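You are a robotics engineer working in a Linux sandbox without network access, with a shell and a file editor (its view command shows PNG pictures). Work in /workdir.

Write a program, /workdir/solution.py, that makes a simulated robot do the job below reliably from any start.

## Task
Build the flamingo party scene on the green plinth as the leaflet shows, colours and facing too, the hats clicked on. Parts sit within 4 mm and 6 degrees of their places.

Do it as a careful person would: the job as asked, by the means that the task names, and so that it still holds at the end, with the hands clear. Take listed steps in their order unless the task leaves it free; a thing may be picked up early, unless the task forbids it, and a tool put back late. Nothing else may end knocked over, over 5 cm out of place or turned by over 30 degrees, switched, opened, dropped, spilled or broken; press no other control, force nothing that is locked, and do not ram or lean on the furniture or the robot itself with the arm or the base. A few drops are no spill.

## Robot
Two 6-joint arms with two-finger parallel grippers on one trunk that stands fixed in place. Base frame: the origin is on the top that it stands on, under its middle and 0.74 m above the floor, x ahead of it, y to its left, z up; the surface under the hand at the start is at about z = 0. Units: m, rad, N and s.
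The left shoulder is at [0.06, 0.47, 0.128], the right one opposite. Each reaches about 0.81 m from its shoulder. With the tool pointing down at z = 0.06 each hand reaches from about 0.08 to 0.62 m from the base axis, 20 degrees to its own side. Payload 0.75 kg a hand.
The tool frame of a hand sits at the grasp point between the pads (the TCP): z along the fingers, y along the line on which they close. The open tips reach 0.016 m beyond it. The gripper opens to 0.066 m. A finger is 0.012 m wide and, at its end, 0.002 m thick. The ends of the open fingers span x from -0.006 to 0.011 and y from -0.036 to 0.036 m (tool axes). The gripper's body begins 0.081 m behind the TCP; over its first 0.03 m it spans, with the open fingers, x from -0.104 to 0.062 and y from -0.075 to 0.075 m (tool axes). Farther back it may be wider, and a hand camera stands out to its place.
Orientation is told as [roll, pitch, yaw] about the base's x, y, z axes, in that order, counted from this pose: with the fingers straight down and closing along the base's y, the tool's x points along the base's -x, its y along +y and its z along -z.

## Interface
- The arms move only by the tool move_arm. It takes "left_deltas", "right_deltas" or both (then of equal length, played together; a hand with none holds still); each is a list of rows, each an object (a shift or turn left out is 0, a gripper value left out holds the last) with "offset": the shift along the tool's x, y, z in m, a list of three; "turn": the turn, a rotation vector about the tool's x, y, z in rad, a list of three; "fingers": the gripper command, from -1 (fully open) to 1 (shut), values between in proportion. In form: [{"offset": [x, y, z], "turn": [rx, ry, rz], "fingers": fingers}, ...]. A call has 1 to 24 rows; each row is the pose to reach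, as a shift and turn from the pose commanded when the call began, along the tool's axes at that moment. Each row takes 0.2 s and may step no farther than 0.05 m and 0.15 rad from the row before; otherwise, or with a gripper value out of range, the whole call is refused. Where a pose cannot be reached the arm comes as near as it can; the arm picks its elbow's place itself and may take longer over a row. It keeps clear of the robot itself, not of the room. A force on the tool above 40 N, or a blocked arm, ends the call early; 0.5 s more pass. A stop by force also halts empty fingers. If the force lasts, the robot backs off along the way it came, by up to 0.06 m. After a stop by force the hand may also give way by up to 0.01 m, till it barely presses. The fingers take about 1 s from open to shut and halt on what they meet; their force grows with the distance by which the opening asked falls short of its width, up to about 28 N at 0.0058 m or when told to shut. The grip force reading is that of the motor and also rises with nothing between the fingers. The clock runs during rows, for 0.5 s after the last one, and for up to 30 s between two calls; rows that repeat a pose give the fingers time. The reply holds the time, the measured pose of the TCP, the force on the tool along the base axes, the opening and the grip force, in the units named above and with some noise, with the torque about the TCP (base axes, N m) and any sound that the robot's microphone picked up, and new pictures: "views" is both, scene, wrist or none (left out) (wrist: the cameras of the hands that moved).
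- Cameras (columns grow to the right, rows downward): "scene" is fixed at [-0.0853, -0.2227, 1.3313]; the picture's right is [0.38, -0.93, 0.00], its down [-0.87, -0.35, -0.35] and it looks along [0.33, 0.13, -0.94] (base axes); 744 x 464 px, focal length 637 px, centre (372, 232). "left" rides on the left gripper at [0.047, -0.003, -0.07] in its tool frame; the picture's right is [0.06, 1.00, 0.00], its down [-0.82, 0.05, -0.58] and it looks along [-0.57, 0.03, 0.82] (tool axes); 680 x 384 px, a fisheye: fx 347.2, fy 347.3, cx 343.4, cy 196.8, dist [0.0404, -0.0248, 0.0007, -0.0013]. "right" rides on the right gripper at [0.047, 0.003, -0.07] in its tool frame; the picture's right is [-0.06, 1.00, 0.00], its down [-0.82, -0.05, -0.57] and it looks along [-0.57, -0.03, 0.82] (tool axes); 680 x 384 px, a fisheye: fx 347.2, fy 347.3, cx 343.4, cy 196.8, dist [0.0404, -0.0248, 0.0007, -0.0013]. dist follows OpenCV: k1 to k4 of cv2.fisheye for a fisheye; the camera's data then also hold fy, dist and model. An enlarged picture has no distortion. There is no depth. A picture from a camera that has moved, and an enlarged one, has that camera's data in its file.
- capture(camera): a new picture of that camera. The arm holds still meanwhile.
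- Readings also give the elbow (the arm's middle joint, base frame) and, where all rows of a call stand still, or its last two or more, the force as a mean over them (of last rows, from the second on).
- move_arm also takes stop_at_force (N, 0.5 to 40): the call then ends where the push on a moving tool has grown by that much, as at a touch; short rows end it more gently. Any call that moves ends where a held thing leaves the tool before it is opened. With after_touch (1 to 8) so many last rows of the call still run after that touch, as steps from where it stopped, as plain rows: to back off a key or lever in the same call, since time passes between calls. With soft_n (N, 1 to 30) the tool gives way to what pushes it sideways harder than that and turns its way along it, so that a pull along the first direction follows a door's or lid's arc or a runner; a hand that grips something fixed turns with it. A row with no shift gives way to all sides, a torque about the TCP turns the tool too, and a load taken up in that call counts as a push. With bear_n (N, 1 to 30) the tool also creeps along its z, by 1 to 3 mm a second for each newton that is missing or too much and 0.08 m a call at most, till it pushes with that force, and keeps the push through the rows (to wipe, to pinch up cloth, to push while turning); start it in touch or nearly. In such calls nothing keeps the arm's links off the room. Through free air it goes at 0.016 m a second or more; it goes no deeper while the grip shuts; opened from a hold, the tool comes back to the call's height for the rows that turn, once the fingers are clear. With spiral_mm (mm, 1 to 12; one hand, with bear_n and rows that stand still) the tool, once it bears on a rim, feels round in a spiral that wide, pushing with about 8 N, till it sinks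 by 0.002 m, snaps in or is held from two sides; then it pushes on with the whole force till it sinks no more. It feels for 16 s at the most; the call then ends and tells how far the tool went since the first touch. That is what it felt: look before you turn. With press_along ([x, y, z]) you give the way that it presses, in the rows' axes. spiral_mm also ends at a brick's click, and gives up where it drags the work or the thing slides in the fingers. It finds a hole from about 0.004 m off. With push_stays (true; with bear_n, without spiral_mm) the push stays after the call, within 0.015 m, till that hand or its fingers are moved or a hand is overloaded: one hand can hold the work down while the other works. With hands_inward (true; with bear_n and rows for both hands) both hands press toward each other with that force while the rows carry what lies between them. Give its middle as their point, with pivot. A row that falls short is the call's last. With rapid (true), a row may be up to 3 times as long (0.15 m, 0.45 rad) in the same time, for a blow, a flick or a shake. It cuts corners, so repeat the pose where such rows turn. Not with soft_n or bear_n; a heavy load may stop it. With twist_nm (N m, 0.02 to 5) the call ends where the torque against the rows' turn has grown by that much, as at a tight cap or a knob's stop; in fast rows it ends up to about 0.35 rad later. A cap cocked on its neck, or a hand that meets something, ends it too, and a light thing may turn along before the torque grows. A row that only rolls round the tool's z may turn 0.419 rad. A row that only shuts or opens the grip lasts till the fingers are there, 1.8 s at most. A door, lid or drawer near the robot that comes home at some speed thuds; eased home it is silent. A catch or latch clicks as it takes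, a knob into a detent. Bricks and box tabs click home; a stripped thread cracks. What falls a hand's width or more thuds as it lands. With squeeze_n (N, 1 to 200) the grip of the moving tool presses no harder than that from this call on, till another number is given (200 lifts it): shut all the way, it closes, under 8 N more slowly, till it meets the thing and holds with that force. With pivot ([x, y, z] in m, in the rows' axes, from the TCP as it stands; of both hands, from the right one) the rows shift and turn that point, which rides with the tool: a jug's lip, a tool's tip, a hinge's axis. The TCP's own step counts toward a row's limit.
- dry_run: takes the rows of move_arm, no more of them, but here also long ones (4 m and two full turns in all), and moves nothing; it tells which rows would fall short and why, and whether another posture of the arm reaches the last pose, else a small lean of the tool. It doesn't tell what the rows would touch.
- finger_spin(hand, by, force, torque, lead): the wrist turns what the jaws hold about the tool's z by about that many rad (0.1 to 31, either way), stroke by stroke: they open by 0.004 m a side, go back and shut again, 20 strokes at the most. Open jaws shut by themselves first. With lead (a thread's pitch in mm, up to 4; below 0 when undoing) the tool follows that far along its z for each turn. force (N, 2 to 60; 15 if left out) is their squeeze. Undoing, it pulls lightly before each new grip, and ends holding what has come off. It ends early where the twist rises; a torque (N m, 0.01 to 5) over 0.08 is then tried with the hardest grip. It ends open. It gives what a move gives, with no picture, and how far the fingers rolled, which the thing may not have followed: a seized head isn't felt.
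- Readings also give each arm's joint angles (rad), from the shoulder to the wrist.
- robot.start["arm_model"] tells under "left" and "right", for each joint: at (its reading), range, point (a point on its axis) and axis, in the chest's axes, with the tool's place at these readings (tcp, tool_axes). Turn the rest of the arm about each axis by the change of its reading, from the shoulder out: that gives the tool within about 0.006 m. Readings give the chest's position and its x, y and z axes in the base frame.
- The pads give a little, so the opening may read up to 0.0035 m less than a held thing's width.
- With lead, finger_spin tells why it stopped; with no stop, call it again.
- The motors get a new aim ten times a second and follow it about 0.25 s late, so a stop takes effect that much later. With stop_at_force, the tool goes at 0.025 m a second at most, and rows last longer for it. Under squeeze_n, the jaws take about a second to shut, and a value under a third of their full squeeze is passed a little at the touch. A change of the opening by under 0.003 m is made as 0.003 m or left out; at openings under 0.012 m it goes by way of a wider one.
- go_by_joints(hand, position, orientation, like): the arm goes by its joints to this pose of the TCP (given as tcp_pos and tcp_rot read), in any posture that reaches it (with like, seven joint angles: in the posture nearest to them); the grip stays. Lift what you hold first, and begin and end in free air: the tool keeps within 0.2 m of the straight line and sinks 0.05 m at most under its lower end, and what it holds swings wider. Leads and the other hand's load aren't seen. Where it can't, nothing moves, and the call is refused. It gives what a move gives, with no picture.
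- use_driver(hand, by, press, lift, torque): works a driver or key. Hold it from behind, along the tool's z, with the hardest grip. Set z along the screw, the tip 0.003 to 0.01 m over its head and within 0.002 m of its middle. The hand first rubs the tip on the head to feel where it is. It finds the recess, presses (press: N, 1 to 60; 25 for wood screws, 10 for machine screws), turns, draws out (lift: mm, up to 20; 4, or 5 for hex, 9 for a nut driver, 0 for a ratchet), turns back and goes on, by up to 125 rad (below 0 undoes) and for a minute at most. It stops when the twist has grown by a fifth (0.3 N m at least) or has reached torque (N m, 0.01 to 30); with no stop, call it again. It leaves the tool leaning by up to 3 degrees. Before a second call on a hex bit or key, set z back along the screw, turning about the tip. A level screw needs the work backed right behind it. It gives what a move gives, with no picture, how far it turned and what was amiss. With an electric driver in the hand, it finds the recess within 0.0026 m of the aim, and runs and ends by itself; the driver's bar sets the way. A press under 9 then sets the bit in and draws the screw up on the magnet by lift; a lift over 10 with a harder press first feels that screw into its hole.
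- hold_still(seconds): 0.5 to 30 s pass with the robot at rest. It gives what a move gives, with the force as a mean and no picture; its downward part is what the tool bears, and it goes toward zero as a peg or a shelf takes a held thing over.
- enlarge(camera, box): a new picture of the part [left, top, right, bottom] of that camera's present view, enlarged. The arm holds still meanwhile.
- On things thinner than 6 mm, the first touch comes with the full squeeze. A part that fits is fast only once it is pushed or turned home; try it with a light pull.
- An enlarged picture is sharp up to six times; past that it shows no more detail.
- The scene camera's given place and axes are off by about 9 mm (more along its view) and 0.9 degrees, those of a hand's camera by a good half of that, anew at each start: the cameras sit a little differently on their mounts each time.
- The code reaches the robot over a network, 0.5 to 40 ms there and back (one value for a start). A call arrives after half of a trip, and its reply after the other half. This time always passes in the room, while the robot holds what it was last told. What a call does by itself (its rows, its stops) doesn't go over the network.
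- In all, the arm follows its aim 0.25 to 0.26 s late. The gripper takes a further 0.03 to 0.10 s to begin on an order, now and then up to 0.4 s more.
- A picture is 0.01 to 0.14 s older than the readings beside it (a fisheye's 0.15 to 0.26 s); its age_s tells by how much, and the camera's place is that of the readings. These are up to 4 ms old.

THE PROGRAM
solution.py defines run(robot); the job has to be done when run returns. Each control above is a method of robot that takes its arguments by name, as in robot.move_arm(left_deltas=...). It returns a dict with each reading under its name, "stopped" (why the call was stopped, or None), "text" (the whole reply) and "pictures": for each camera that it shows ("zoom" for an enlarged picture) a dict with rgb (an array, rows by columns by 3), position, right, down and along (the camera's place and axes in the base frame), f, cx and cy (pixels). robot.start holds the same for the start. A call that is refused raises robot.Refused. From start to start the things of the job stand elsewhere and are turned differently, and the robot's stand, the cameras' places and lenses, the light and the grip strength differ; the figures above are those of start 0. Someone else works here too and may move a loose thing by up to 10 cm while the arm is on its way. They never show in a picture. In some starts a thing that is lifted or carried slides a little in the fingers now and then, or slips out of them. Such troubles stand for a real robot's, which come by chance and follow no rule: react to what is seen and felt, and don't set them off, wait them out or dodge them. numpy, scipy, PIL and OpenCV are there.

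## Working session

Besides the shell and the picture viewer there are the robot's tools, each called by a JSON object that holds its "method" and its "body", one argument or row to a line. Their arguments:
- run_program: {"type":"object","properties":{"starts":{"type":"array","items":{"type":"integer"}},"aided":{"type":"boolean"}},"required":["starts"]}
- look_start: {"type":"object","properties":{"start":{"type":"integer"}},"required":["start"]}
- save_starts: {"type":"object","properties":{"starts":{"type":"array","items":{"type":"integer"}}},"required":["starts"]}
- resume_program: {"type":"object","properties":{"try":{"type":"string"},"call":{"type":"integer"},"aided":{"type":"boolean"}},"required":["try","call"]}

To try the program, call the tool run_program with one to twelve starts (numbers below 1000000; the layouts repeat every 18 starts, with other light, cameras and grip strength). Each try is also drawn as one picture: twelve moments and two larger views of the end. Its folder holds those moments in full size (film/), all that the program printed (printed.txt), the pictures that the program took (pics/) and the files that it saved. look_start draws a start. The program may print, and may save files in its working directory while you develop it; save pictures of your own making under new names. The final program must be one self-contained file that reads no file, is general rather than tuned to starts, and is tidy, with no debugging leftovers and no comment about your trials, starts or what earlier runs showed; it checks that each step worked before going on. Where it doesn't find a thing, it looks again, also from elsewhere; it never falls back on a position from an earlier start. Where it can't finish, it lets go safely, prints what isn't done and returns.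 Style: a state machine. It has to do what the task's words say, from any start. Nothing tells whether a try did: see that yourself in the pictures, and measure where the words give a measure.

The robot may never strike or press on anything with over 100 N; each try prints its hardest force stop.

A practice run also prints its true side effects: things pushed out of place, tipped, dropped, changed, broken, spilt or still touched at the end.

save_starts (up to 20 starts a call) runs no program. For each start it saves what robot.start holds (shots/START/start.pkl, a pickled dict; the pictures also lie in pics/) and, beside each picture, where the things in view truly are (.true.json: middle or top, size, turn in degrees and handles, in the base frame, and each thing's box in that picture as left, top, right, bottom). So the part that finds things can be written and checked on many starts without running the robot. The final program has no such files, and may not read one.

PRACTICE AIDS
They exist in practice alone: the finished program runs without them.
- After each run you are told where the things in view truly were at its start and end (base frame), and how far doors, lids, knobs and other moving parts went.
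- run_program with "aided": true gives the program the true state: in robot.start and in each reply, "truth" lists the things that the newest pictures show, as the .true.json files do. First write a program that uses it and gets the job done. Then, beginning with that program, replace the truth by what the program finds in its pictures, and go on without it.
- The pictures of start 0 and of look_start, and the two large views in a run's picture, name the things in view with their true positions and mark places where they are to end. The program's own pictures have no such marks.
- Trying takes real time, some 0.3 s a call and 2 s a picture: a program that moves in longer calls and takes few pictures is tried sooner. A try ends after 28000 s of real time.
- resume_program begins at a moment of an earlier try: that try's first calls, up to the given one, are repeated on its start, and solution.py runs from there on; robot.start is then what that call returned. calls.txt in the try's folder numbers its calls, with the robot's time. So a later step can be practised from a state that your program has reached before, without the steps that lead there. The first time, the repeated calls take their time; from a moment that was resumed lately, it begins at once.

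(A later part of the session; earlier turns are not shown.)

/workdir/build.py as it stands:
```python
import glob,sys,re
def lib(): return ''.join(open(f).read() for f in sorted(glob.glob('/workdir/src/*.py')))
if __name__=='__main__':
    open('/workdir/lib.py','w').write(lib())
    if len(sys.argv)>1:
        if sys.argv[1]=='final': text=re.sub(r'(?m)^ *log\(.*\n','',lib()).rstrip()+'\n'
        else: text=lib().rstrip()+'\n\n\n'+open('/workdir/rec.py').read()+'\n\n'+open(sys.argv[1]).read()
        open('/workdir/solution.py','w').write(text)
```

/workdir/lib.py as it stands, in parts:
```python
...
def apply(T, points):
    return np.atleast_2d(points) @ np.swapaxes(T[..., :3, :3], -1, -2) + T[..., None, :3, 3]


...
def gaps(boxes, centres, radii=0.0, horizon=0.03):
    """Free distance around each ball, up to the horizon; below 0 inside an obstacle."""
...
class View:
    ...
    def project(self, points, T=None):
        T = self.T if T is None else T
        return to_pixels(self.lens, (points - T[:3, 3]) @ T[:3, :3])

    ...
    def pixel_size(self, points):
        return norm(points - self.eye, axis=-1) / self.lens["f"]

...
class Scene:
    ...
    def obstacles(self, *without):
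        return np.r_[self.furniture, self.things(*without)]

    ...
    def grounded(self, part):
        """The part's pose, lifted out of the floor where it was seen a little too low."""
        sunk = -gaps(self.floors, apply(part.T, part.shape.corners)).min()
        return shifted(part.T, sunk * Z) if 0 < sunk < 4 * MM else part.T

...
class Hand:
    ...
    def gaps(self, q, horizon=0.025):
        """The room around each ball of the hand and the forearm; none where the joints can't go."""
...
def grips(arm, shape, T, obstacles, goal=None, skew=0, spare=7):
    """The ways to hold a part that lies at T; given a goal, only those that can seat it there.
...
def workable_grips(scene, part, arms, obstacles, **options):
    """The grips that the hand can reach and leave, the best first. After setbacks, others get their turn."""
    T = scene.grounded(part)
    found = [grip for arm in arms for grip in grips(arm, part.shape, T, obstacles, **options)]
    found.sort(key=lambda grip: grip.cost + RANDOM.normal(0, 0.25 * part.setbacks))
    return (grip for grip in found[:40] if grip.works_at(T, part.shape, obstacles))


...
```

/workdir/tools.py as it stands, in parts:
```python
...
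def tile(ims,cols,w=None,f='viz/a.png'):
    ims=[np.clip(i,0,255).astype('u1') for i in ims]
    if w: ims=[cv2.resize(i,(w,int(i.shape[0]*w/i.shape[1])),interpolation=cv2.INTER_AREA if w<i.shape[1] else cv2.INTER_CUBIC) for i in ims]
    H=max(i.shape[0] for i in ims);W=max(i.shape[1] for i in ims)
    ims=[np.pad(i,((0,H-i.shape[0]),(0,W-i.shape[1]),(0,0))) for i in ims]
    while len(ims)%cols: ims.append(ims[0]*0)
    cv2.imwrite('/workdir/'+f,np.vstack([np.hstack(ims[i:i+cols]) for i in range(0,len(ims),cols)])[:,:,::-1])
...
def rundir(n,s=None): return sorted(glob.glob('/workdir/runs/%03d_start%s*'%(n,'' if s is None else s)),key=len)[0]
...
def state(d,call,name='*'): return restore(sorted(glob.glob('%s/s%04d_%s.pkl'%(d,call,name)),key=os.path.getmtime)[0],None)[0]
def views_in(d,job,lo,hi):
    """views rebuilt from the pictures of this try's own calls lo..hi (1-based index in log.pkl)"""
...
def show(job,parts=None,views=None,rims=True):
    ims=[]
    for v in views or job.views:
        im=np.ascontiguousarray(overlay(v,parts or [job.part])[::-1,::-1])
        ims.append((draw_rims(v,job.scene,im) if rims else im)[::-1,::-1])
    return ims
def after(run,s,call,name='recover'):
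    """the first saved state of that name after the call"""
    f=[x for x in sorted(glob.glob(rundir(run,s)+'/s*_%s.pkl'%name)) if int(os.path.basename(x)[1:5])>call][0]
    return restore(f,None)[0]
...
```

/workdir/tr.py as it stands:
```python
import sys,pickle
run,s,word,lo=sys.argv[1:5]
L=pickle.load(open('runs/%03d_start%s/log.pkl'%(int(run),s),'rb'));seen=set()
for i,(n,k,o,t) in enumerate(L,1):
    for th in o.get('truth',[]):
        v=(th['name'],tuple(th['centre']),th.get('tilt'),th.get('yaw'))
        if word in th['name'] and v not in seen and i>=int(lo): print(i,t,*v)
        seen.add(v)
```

View /workdir/viz/a.png

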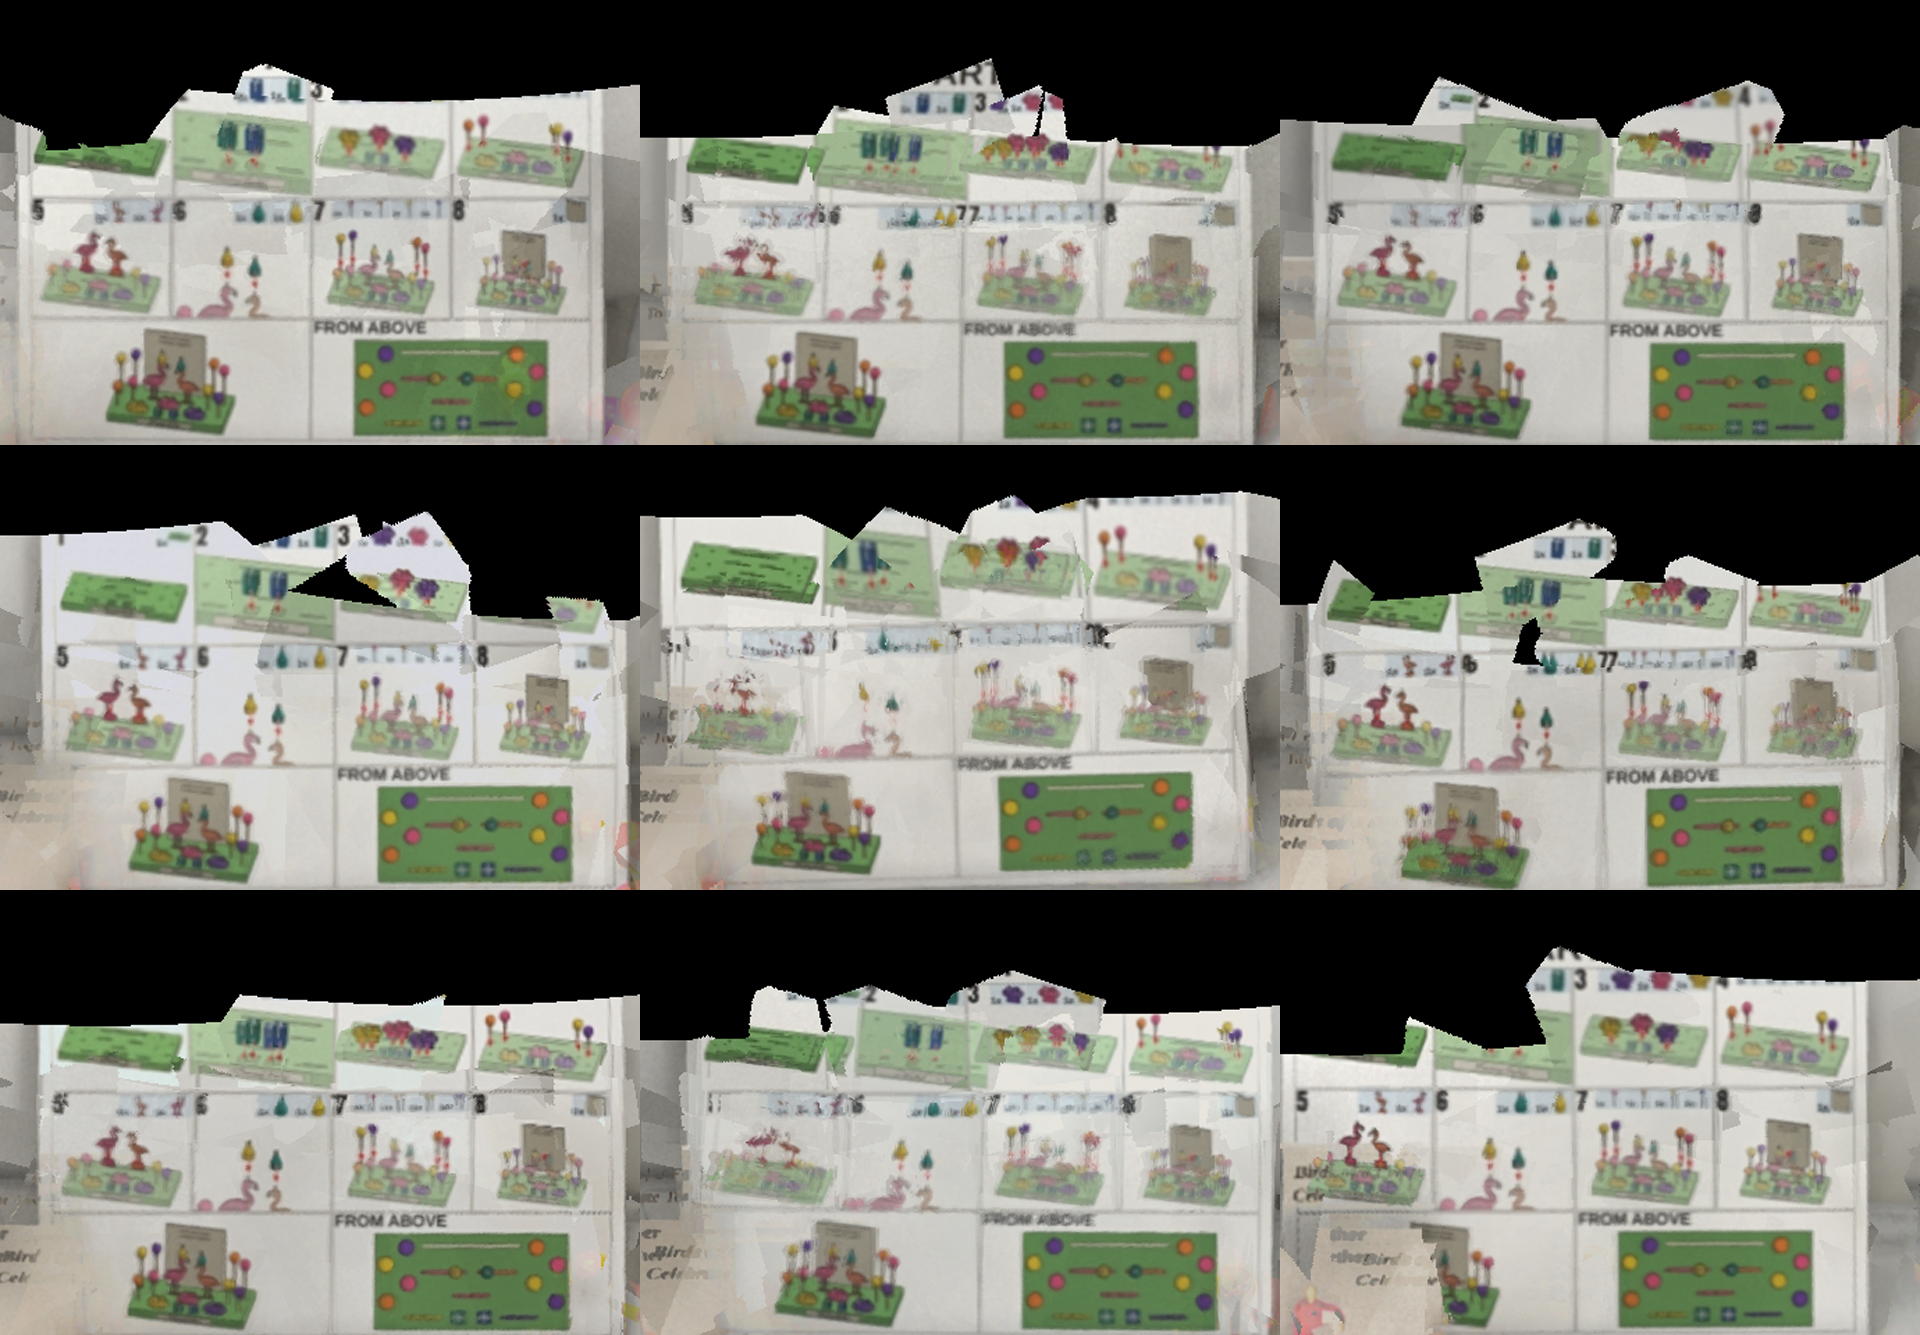

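View /workdir/viz/b.png

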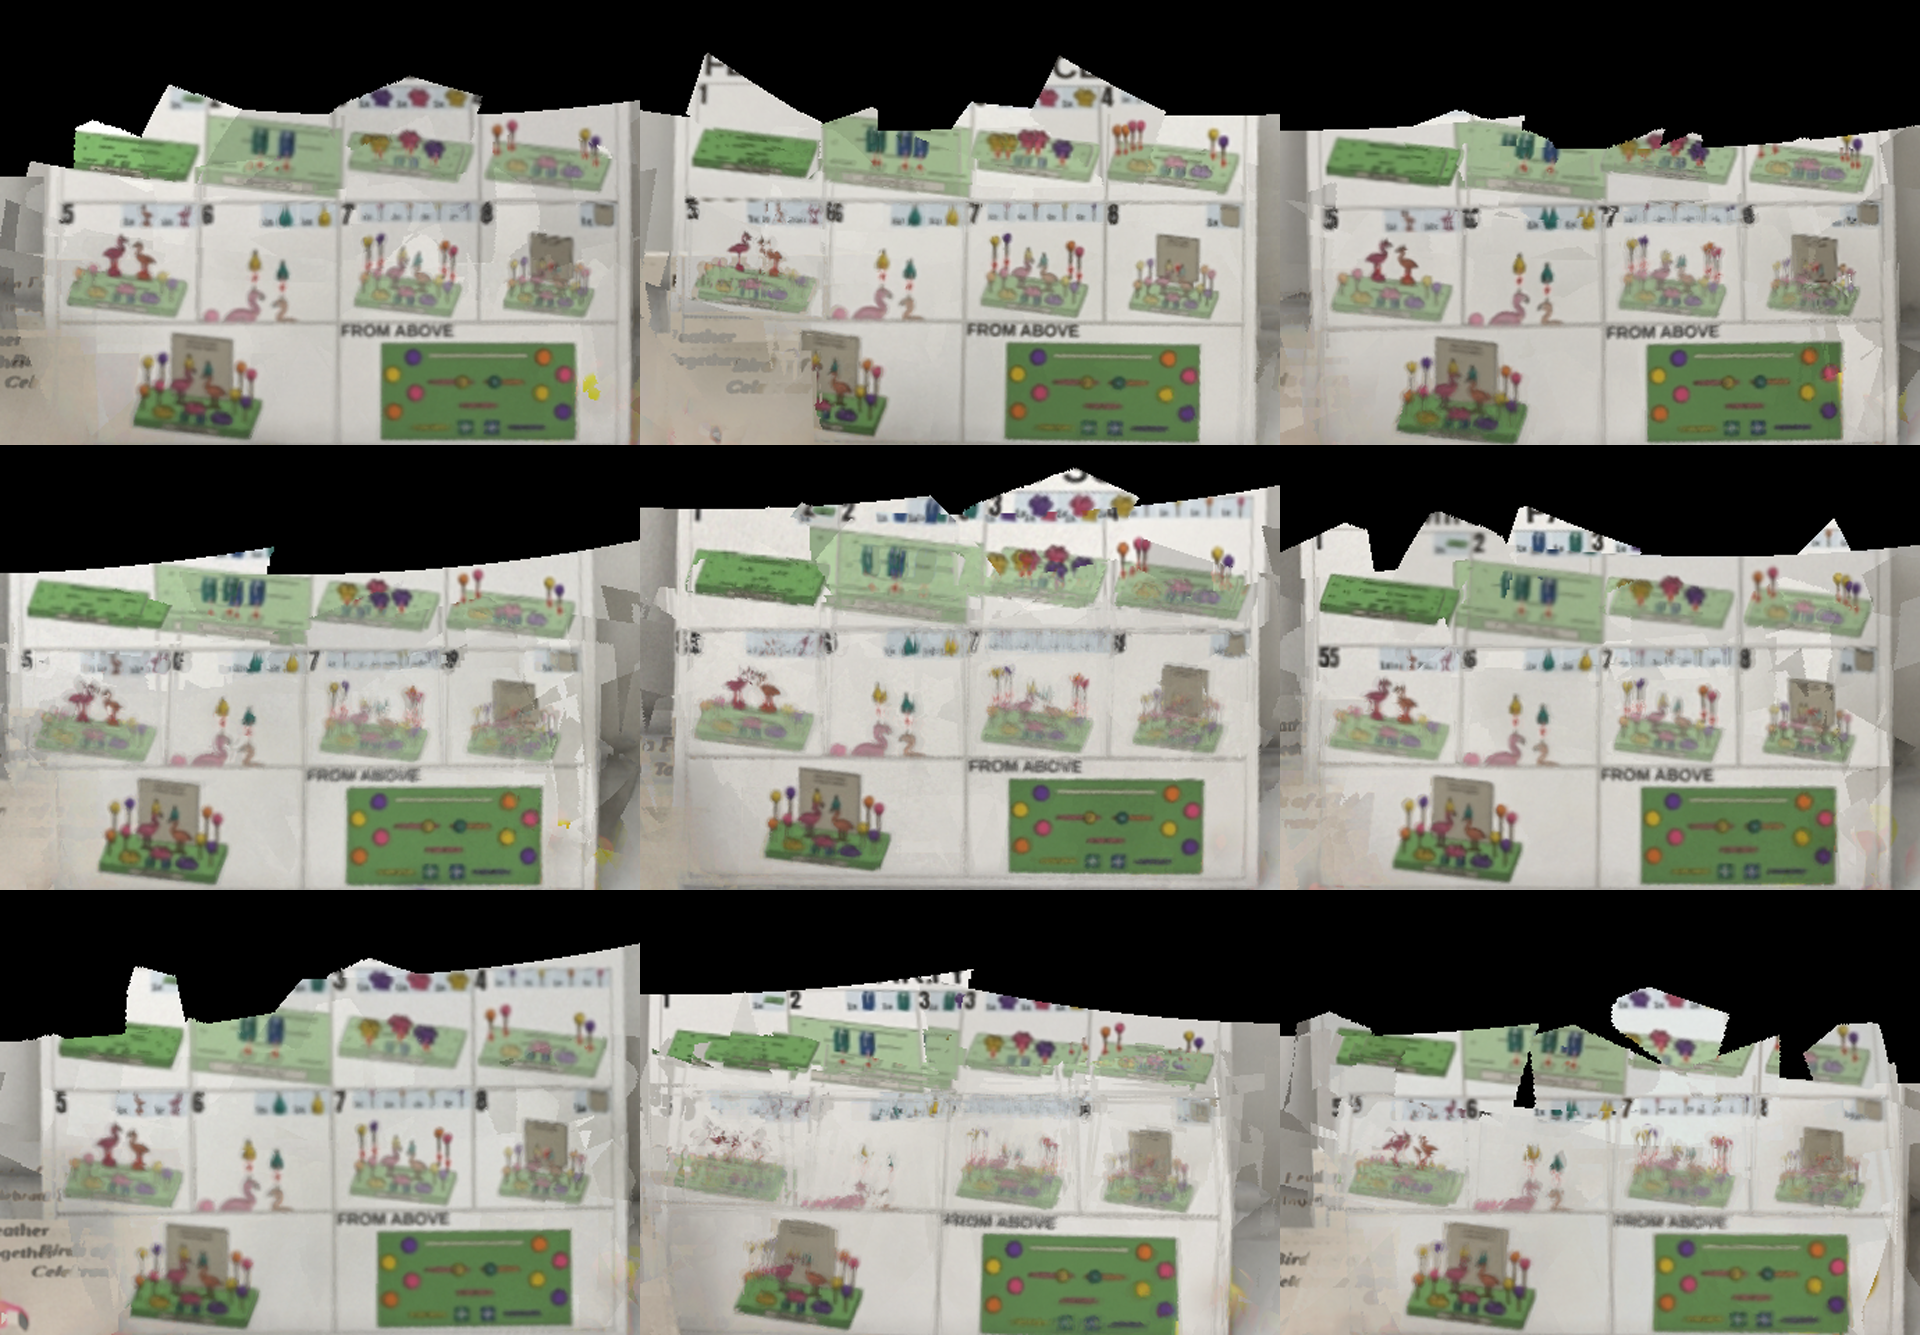

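```bash
cd /workdir && export OMP_NUM_THREADS=1 OPENBLAS_NUM_THREADS=1; for s in 49 51 59 57 54; do echo "#### $s"; grep -n -A400 DROP runs/028_start$s/dev.txt | grep -E "DROP|SETBACK|found|search|END" | cut -c1-150 | sed 's/  */ /g' | head -32; done
```

```text
#### 49
282:DROP orange flamingo 35 35 [275.48 -59.11 109.9 ]
283-!! SETBACK dropped on purpose
285-!! SETBACK the orange flamingo is not in the hand
289-!! SETBACK the orange flamingo is not where it was
292-== 428 search orange flamingo t=797 cpu=88
293-!! SETBACK the orange flamingo was not found
296-== 509 search orange flamingo t=972 cpu=96
297-!! SETBACK the orange flamingo was not found
300-END setbacks 8.7
#### 51
285:DROP pink flamingo 15 15 [327.07 -28.17 139.71]
286-!! SETBACK dropped on purpose
288-!! SETBACK the pink flamingo is not in the hand
292-!! SETBACK the pink flamingo is not where it was
295-== 446 search pink flamingo t=829 cpu=94
296-found pink flamingo 0.443 [331.78 67.05 36.71] [-0.53 0.85 0.03]
299-!! SETBACK the pink flamingo is not where it was
302-== 508 search pink flamingo t=969 cpu=111
303-found pink flamingo 0.686 [324.97 68.97 71.42] [-0.07 0. 1. ]
306-!! SETBACK the pink flamingo is not where it was
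309-== 520 search pink flamingo t=993 cpu=112
310-found pink flamingo 0.434 [326.96 42.16 64.89] [-0. -0.1 1. ]
313-!! SETBACK the pink flamingo is not where it was
316-== 543 search pink flamingo t=1041 cpu=119
317-!! SETBACK the pink flamingo was not found
320-END setbacks 9.1
#### 59
276:DROP orange flamingo 35 35 [320.15 -62.48 128.74]
277-!! SETBACK dropped on purpose
279-!! SETBACK the orange flamingo is not in the hand
283-!! SETBACK the orange flamingo is not where it was
286-== 428 search orange flamingo t=810 cpu=97
287-found orange flamingo 0.431 [328.38 -30.54 35.94] [0.14 0.98 0.15]
290-!! SETBACK the orange flamingo is not where it was
293-== 479 search orange flamingo t=922 cpu=100
294-found orange flamingo 0.403 [325.2 -32.23 38.31] [0.18 0.98 0.11]
297-!! SETBACK the orange flamingo is not where it was
300-== 538 search orange flamingo t=1044 cpu=107
301-!! SETBACK the orange flamingo was not found
304-== 610 search orange flamingo t=1183 cpu=114
305-!! SETBACK the orange flamingo was not found
309-found pink flamingo 0.865 [420.98 233.12 70.13] [ 0. -0. 1.]
325-!! SETBACK the pink flamingo did not find its way in
334-!! SETBACK the pink flamingo did not find its way in
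350-!! SETBACK the pink flamingo did not find its way in
355-!! SETBACK the pink flamingo has moved in the fingers
358-!! SETBACK there is no room to bring the pink flamingo to its seat
361-!! SETBACK there is no room to bring the pink flamingo to its seat
364-!! SETBACK there is no room to bring the pink flamingo to its seat
367-!! SETBACK there is no room to bring the pink flamingo to its seat
370-!! SETBACK there is no room to bring the pink flamingo to its seat
373-!! SETBACK there is no room to bring the pink flamingo to its seat
376-!! SETBACK there is no room to bring the pink flamingo to its seat
381-found purple tall balloon 0.672 [ 419.63 -348.37 110.21] [-0.05 -0.05 1. ]
410-found yellow tall balloon 0.745 [ 465.71 -220.03 111.99] [0.05 0.05 1. ]
419:DROP yellow tall balloon 24 24 [328.18 65.22 142.96]
420-!! SETBACK dropped on purpose
422-!! SETBACK the yellow tall balloon is not in the hand
426-found yellow tall balloon 0.737 [332.8 46.23 122.37] [ 0.07 -0.19 0.98]
#### 57
31:DROP teal present 38 38 [265.11 -24.7 70.94]
32-!! SETBACK dropped on purpose
34-!! SETBACK the teal present is not in the hand
38-found teal present 0.686 [262.36 -29.25 35.47] [-0.27 -0.96 -0.01]
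59-found blue present 0.693 [ 190.33 -171.03 14.59] [ 0. -0. 1.]
81-found pink bunch 0.877 [384.2 150.91 36.45] [-0. -0. 1.]
104-found yellow bunch 0.877 [384.66 230.95 36.36] [-0. -0.01 1. ]
125-found purple bunch 0.688 [334.58 191.17 36.25] [-0. 0. 1.]
151-found pink short balloon 0.931 [ 551.95 -388.81 13.24] [0.96 0.25 0.13]
171-found yellow short balloon 0.923 [456.6 -86.32 18.6 ] [-0.53 -0.84 0.13]
193-found orange short balloon 0.863 [ 328.44 -388.81 12.16] [-0.97 -0.18 0.14]
216-found purple short balloon 0.902 [ 399.61 -169.91 18.99] [-0.48 -0.87 0.13]
227-found purple short balloon 0.925 [ 122.13 -199.47 11.39] [ 0.85 -0.51 0.14]
251-found orange flamingo 0.851 [434.21 152.52 65.17] [-0. -0. 1.]
276-found pink flamingo 0.867 [434.76 232.77 70.73] [ 0. -0. 1.]
299-found yellow hat 0.698 [215.73 297.57 7.53] [ 0.75 0.63 -0.23]
310-found yellow hat 0.714 [160.89 239.18 8.36] [-0.5 -0.84 -0.23]
332-found teal hat 0.549 [202.72 91.37 7.8 ] [-0.36 -0.9 -0.22]
341:DROP teal hat 23 31 [316.78 -70.78 169.82]
342-!! SETBACK dropped on purpose
344-!! SETBACK the teal hat is not in the hand
348-!! SETBACK the teal hat is not where it was
351-== 529 search teal hat t=1031 cpu=104
352-!! SETBACK the teal hat was not found
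355-== 601 search teal hat t=1174 cpu=107
356-!! SETBACK the teal hat was not found
360-found purple tall balloon 0.727 [ 426.69 -348.89 111.55] [-0.04 -0.05 1. ]
388-found yellow tall balloon 0.745 [ 476.08 -220.51 112.55] [0.05 0.05 1. ]
412-found orange tall balloon 0.817 [ 466.27 -299.75 111.53] [-0.05 0.05 1. ]
421:DROP orange tall balloon 1 15 [ 468.01 -269.53 170.18]
422-!! SETBACK dropped on purpose
424-!! SETBACK the orange tall balloon is not in the hand
#### 54
62:DROP blue present 1 12 [ 246.59 -172.87 93.64]
63-!! SETBACK dropped on purpose
65-!! SETBACK the blue present is not in the hand
69-!! SETBACK the blue present is not where it was
72-== 137 search blue present t=239 cpu=72
73-found blue present 0.686 [ 239. -198.13 14.95] [-0.87 -0.5 -0.01]
76-found blue present 0.807 [ 238.78 -198.17 15.72] [-0.87 -0.5 -0.01]
101-found pink bunch 0.888 [372.33 151.1 35.97] [-0. -0. 1.]
125-found yellow bunch 0.863 [371.85 231.01 35.92] [-0. -0. 1.]
153-found purple bunch 0.854 [322.2 190.65 35.95] [0.01 0. 1. ]
182-found pink short balloon 0.863 [ 408.31 -339.29 34.26] [0.6 0.75 0.28]
193-found pink short balloon 0.921 [ 121.23 -117.88 11.37] [0.52 0.84 0.13]
213-found yellow short balloon 0.859 [ 321.87 -185.94 18.88] [0.37 0.92 0.14]
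235-found orange short balloon 0.868 [ 504.16 -357.77 18.59] [0.82 0.52 0.24]
244:DROP orange short balloon 6 40 [ 473.59 -337.78 191.01]
245-!! SETBACK dropped on purpose
247-!! SETBACK the orange short balloon is not in the hand
251-!! SETBACK the orange short balloon is not where it was
254-== 382 search orange short balloon t=710 cpu=91
255-found orange short balloon 0.809 [ 539.73 -350.05 9.52] [-0.84 -0.54 0.1 ]
258-found orange short balloon 0.836 [ 538.99 -347.97 10.57] [-0.83 -0.54 0.14]
260-!! SETBACK there is no way to take hold of the orange short balloon
264-found orange short balloon 0.903 [ 539.57 -348.12 10.44] [-0.83 -0.54 0.14]
266-!! SETBACK there is no way to take hold of the orange short balloon
270-found orange short balloon 0.853 [ 540.03 -348.35 10.38] [-0.83 -0.54 0.14]
272-!! SETBACK there is no way to take hold of the orange short balloon
276-found orange short balloon 0.835 [ 539.06 -348.13 10.8 ] [-0.83 -0.54 0.14]
278-!! SETBACK there is no way to take hold of the orange short balloon
282-found orange short balloon 0.917 [ 539.75 -348.72 10.57] [-0.83 -0.54 0.14]
284-!! SETBACK there is no way to take hold of the orange short balloon
288-found purple short balloon 0.899 [ 408.12 -159.04 18.68] [-0.86 -0.49 0.14]
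309-found orange flamingo 0.829 [422.32 153.16 64.86] [ 0. -0. 1.]
```

```bash
cd /workdir && export OMP_NUM_THREADS=1 OPENBLAS_NUM_THREADS=1 && cat > t.py <<'E'
from tools import *
ims=[]
for s,call in ((49,428),(51,446),(59,428),(57,529)):
    d=rundir(28,s);job=state(d,call,'search');V=views_in(d,job,call,call+12)[:2]
    for v in V:
        c=v.project(job.scene.plinth[:3,3]+.02*Z);h=.15/v.pixel_size(job.scene.plinth[:3,3]);k=480/(2*h);o=c-h
        ims.append(cv2.warpAffine(v.rgb,np.array([[k,0,-k*o[0]],[0,k,-k*o[1]]]),(480,480),flags=cv2.INTER_CUBIC)[::-1,::-1])
tile(ims,4)
E
python3 t.py; python3 tr.py 28 57 hat 500|head; python3 tr.py 28 49 flam 415 | head -12;python3 tr.py 28 51 flam 432 | head -12; python3 tr.py 28 59 flam 415 | head -12
```

```text
567 search party hat (0.324, -0.023, 0.138) 0 52.0
593 search party hat (0.324, -0.065, 0.127) 0 -130.0
415 carry flamingo figure (0.275, -0.035, 0.042) 73 87.0
432 carry flamingo figure (0.325, -0.01, 0.096) 0 -90.0
433 carry flamingo figure (0.326, 0.071, 0.047) 127 87.0
434 carry flamingo figure (0.325, 0.071, 0.047) 127 88.0
415 carry flamingo figure (0.324, -0.035, 0.041) 74 90.0
694 grasp flamingo figure (0.426, 0.23, 0.067) 0 -90.0
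695 grasp flamingo figure (0.426, 0.242, 0.101) 0 -90.0
696 carry flamingo figure (0.325, -0.009, 0.104) 1 -90.0
696 carry flamingo figure (0.324, -0.037, 0.04) 74 97.0
697 measure flamingo figure (0.325, -0.009, 0.103) 1 -90.0
697 measure flamingo figure (0.325, -0.037, 0.041) 76 97.0
699 measure flamingo figure (0.325, -0.009, 0.102) 1 -90.0
699 measure flamingo figure (0.324, -0.037, 0.041) 78 96.0
701 insert flamingo figure (0.325, -0.01, 0.096) 3 -90.0
701 insert flamingo figure (0.325, -0.037, 0.047) 97 -104.0
702 insert flamingo figure (0.323, -0.01, 0.096) 3 -90.0
```

View /workdir/viz/a.png

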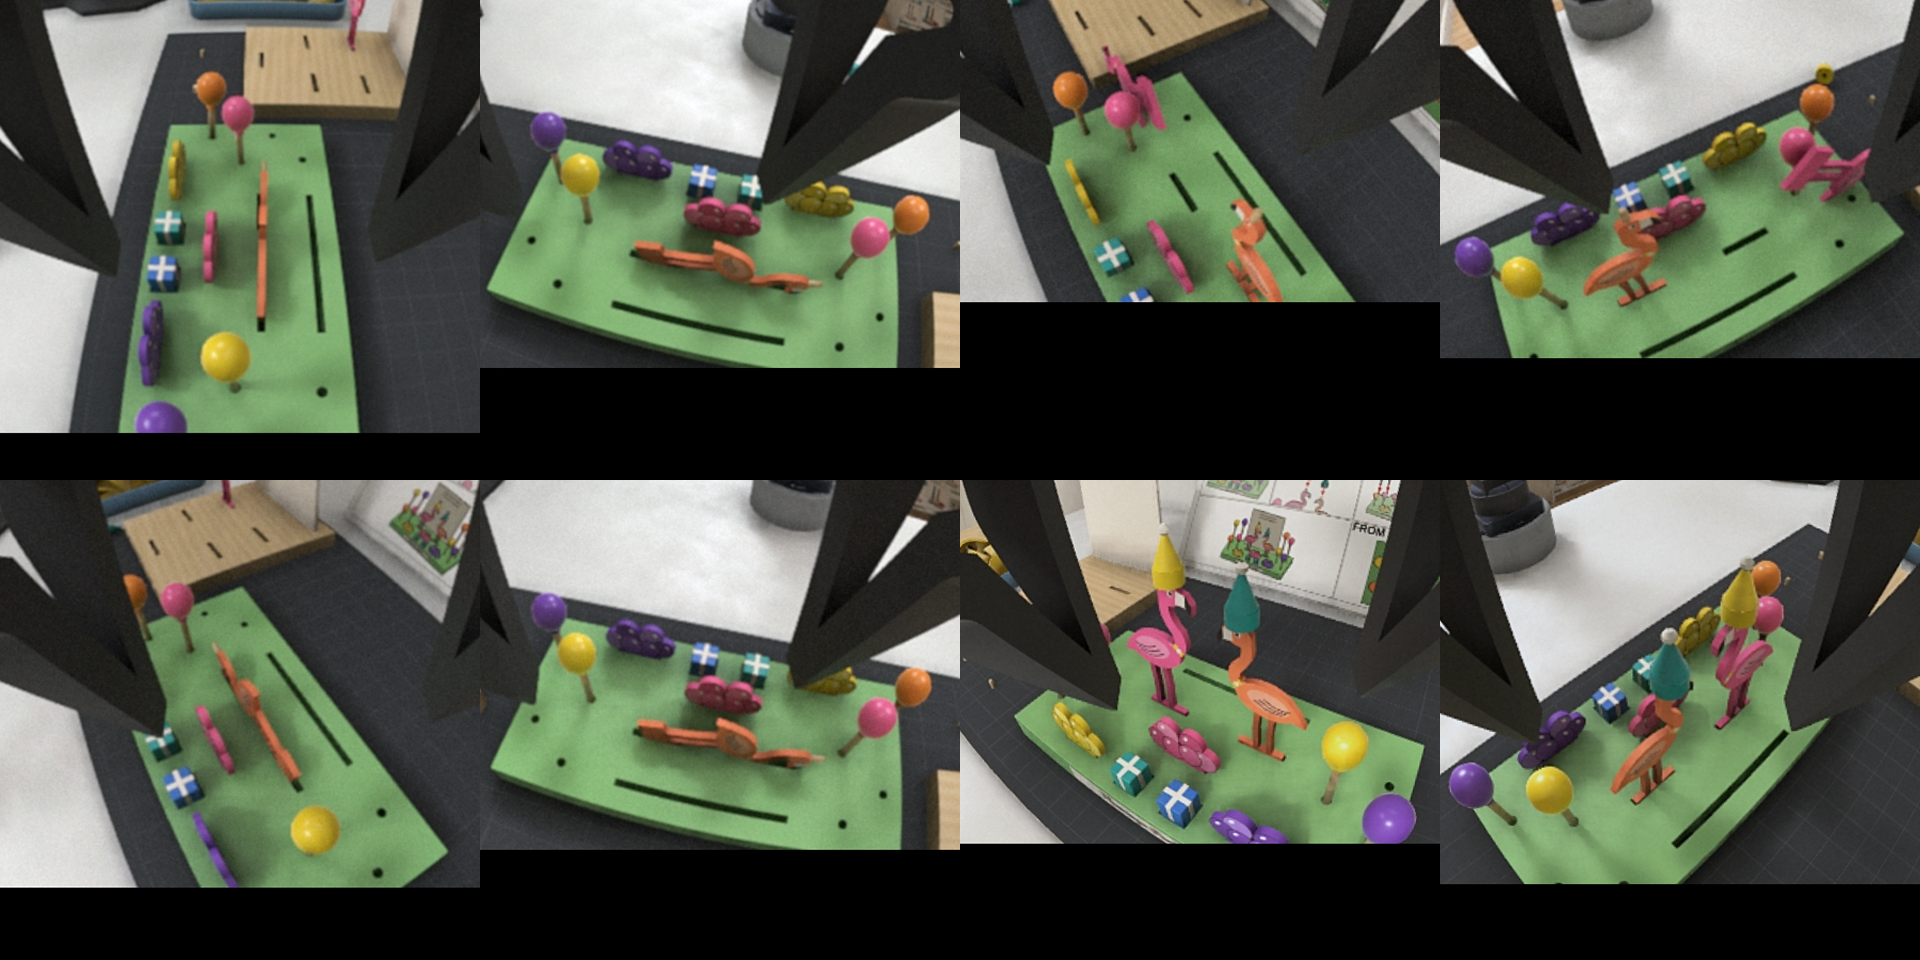

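```bash
cd /workdir && export OMP_NUM_THREADS=1 OPENBLAS_NUM_THREADS=1 && cat > t.py <<'E'
from tools import *
job=after(28,54,385,'plan');p=job.part;S=job.scene
print(p,p.T[:3,3],p.T[:3,2]);print(S.racks,S.leaflet,S.mat,sep='\n')
tile(show(job,rims=False),2,500)
ob=S.obstacles(p)
for spare,skew in itertools.product((7,4),(0,25,-25,45,-45,60,-60)):
    g=[x for a in job.arms for x in grips(a,p.shape,S.grounded(p),ob,skew=skew,spare=spare)]
    print(spare,skew,len(g),len(list(workable_grips(S,p,job.arms,ob,skew=skew,spare=spare))))
pts=apply(p.T,p.shape.balls[:,:3])
for k,row in enumerate(ob):
    d=gaps(row[None],pts,p.shape.balls[:,3],0.2).min()
    if d<0.06: print(k,d,row)
E
python3 t.py
```

```text
orange short balloon [ 0.59 -0.31  0.  ] [-0.83 -0.54  0.14]
[[ 0.4  -0.28  0.01  0.   -1.    0.    1.    0.    0.    0.    0.    1.    0.08  0.08  0.01  0.  ]
 [ 0.39  0.19  0.01  0.   -1.    0.    1.    0.    0.    0.    0.    1.    0.07  0.09  0.01  0.  ]]
[[ 0.68 -0.08  0.14  0.85 -0.01  0.52  0.01  1.    0.   -0.52  0.    0.85  0.05  0.24  0.22  0.  ]]
[[ 0.4  -0.04  0.    0.   -1.    0.    1.    0.    0.    0.    0.    1.    0.16  0.11  0.    0.  ]
 [ 0.27 -0.04  0.    1.   -0.01  0.    0.01  1.    0.    0.    0.    1.    0.06  0.33  0.    0.  ]]
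7 0 13 0
7 25 22 0
7 -25 30 0
7 45 52 0
7 -45 74 0
7 60 61 0
7 -60 72 0
4 0 14 0
4 25 25 0
4 -25 31 0
4 45 54 0
4 -45 77 0
4 60 29 0
4 -60 15 0
0 -0.00053074444 [-0.  -0.  -0.1  1.   0.   0.   0.   1.   0.   0.   0.   1.   2.   2.   0.1  0. ]
3 0.044111814 [ 0.4  -0.28  0.01  0.   -1.    0.    1.    0.    0.    0.    0.    1.    0.08  0.08  0.01  0.  ]
6 -0.0072783255 [ 0.68 -0.08  0.14  0.85 -0.01  0.52  0.01  1.    0.   -0.52  0.    0.85  0.05  0.24  0.22  0.  ]
```

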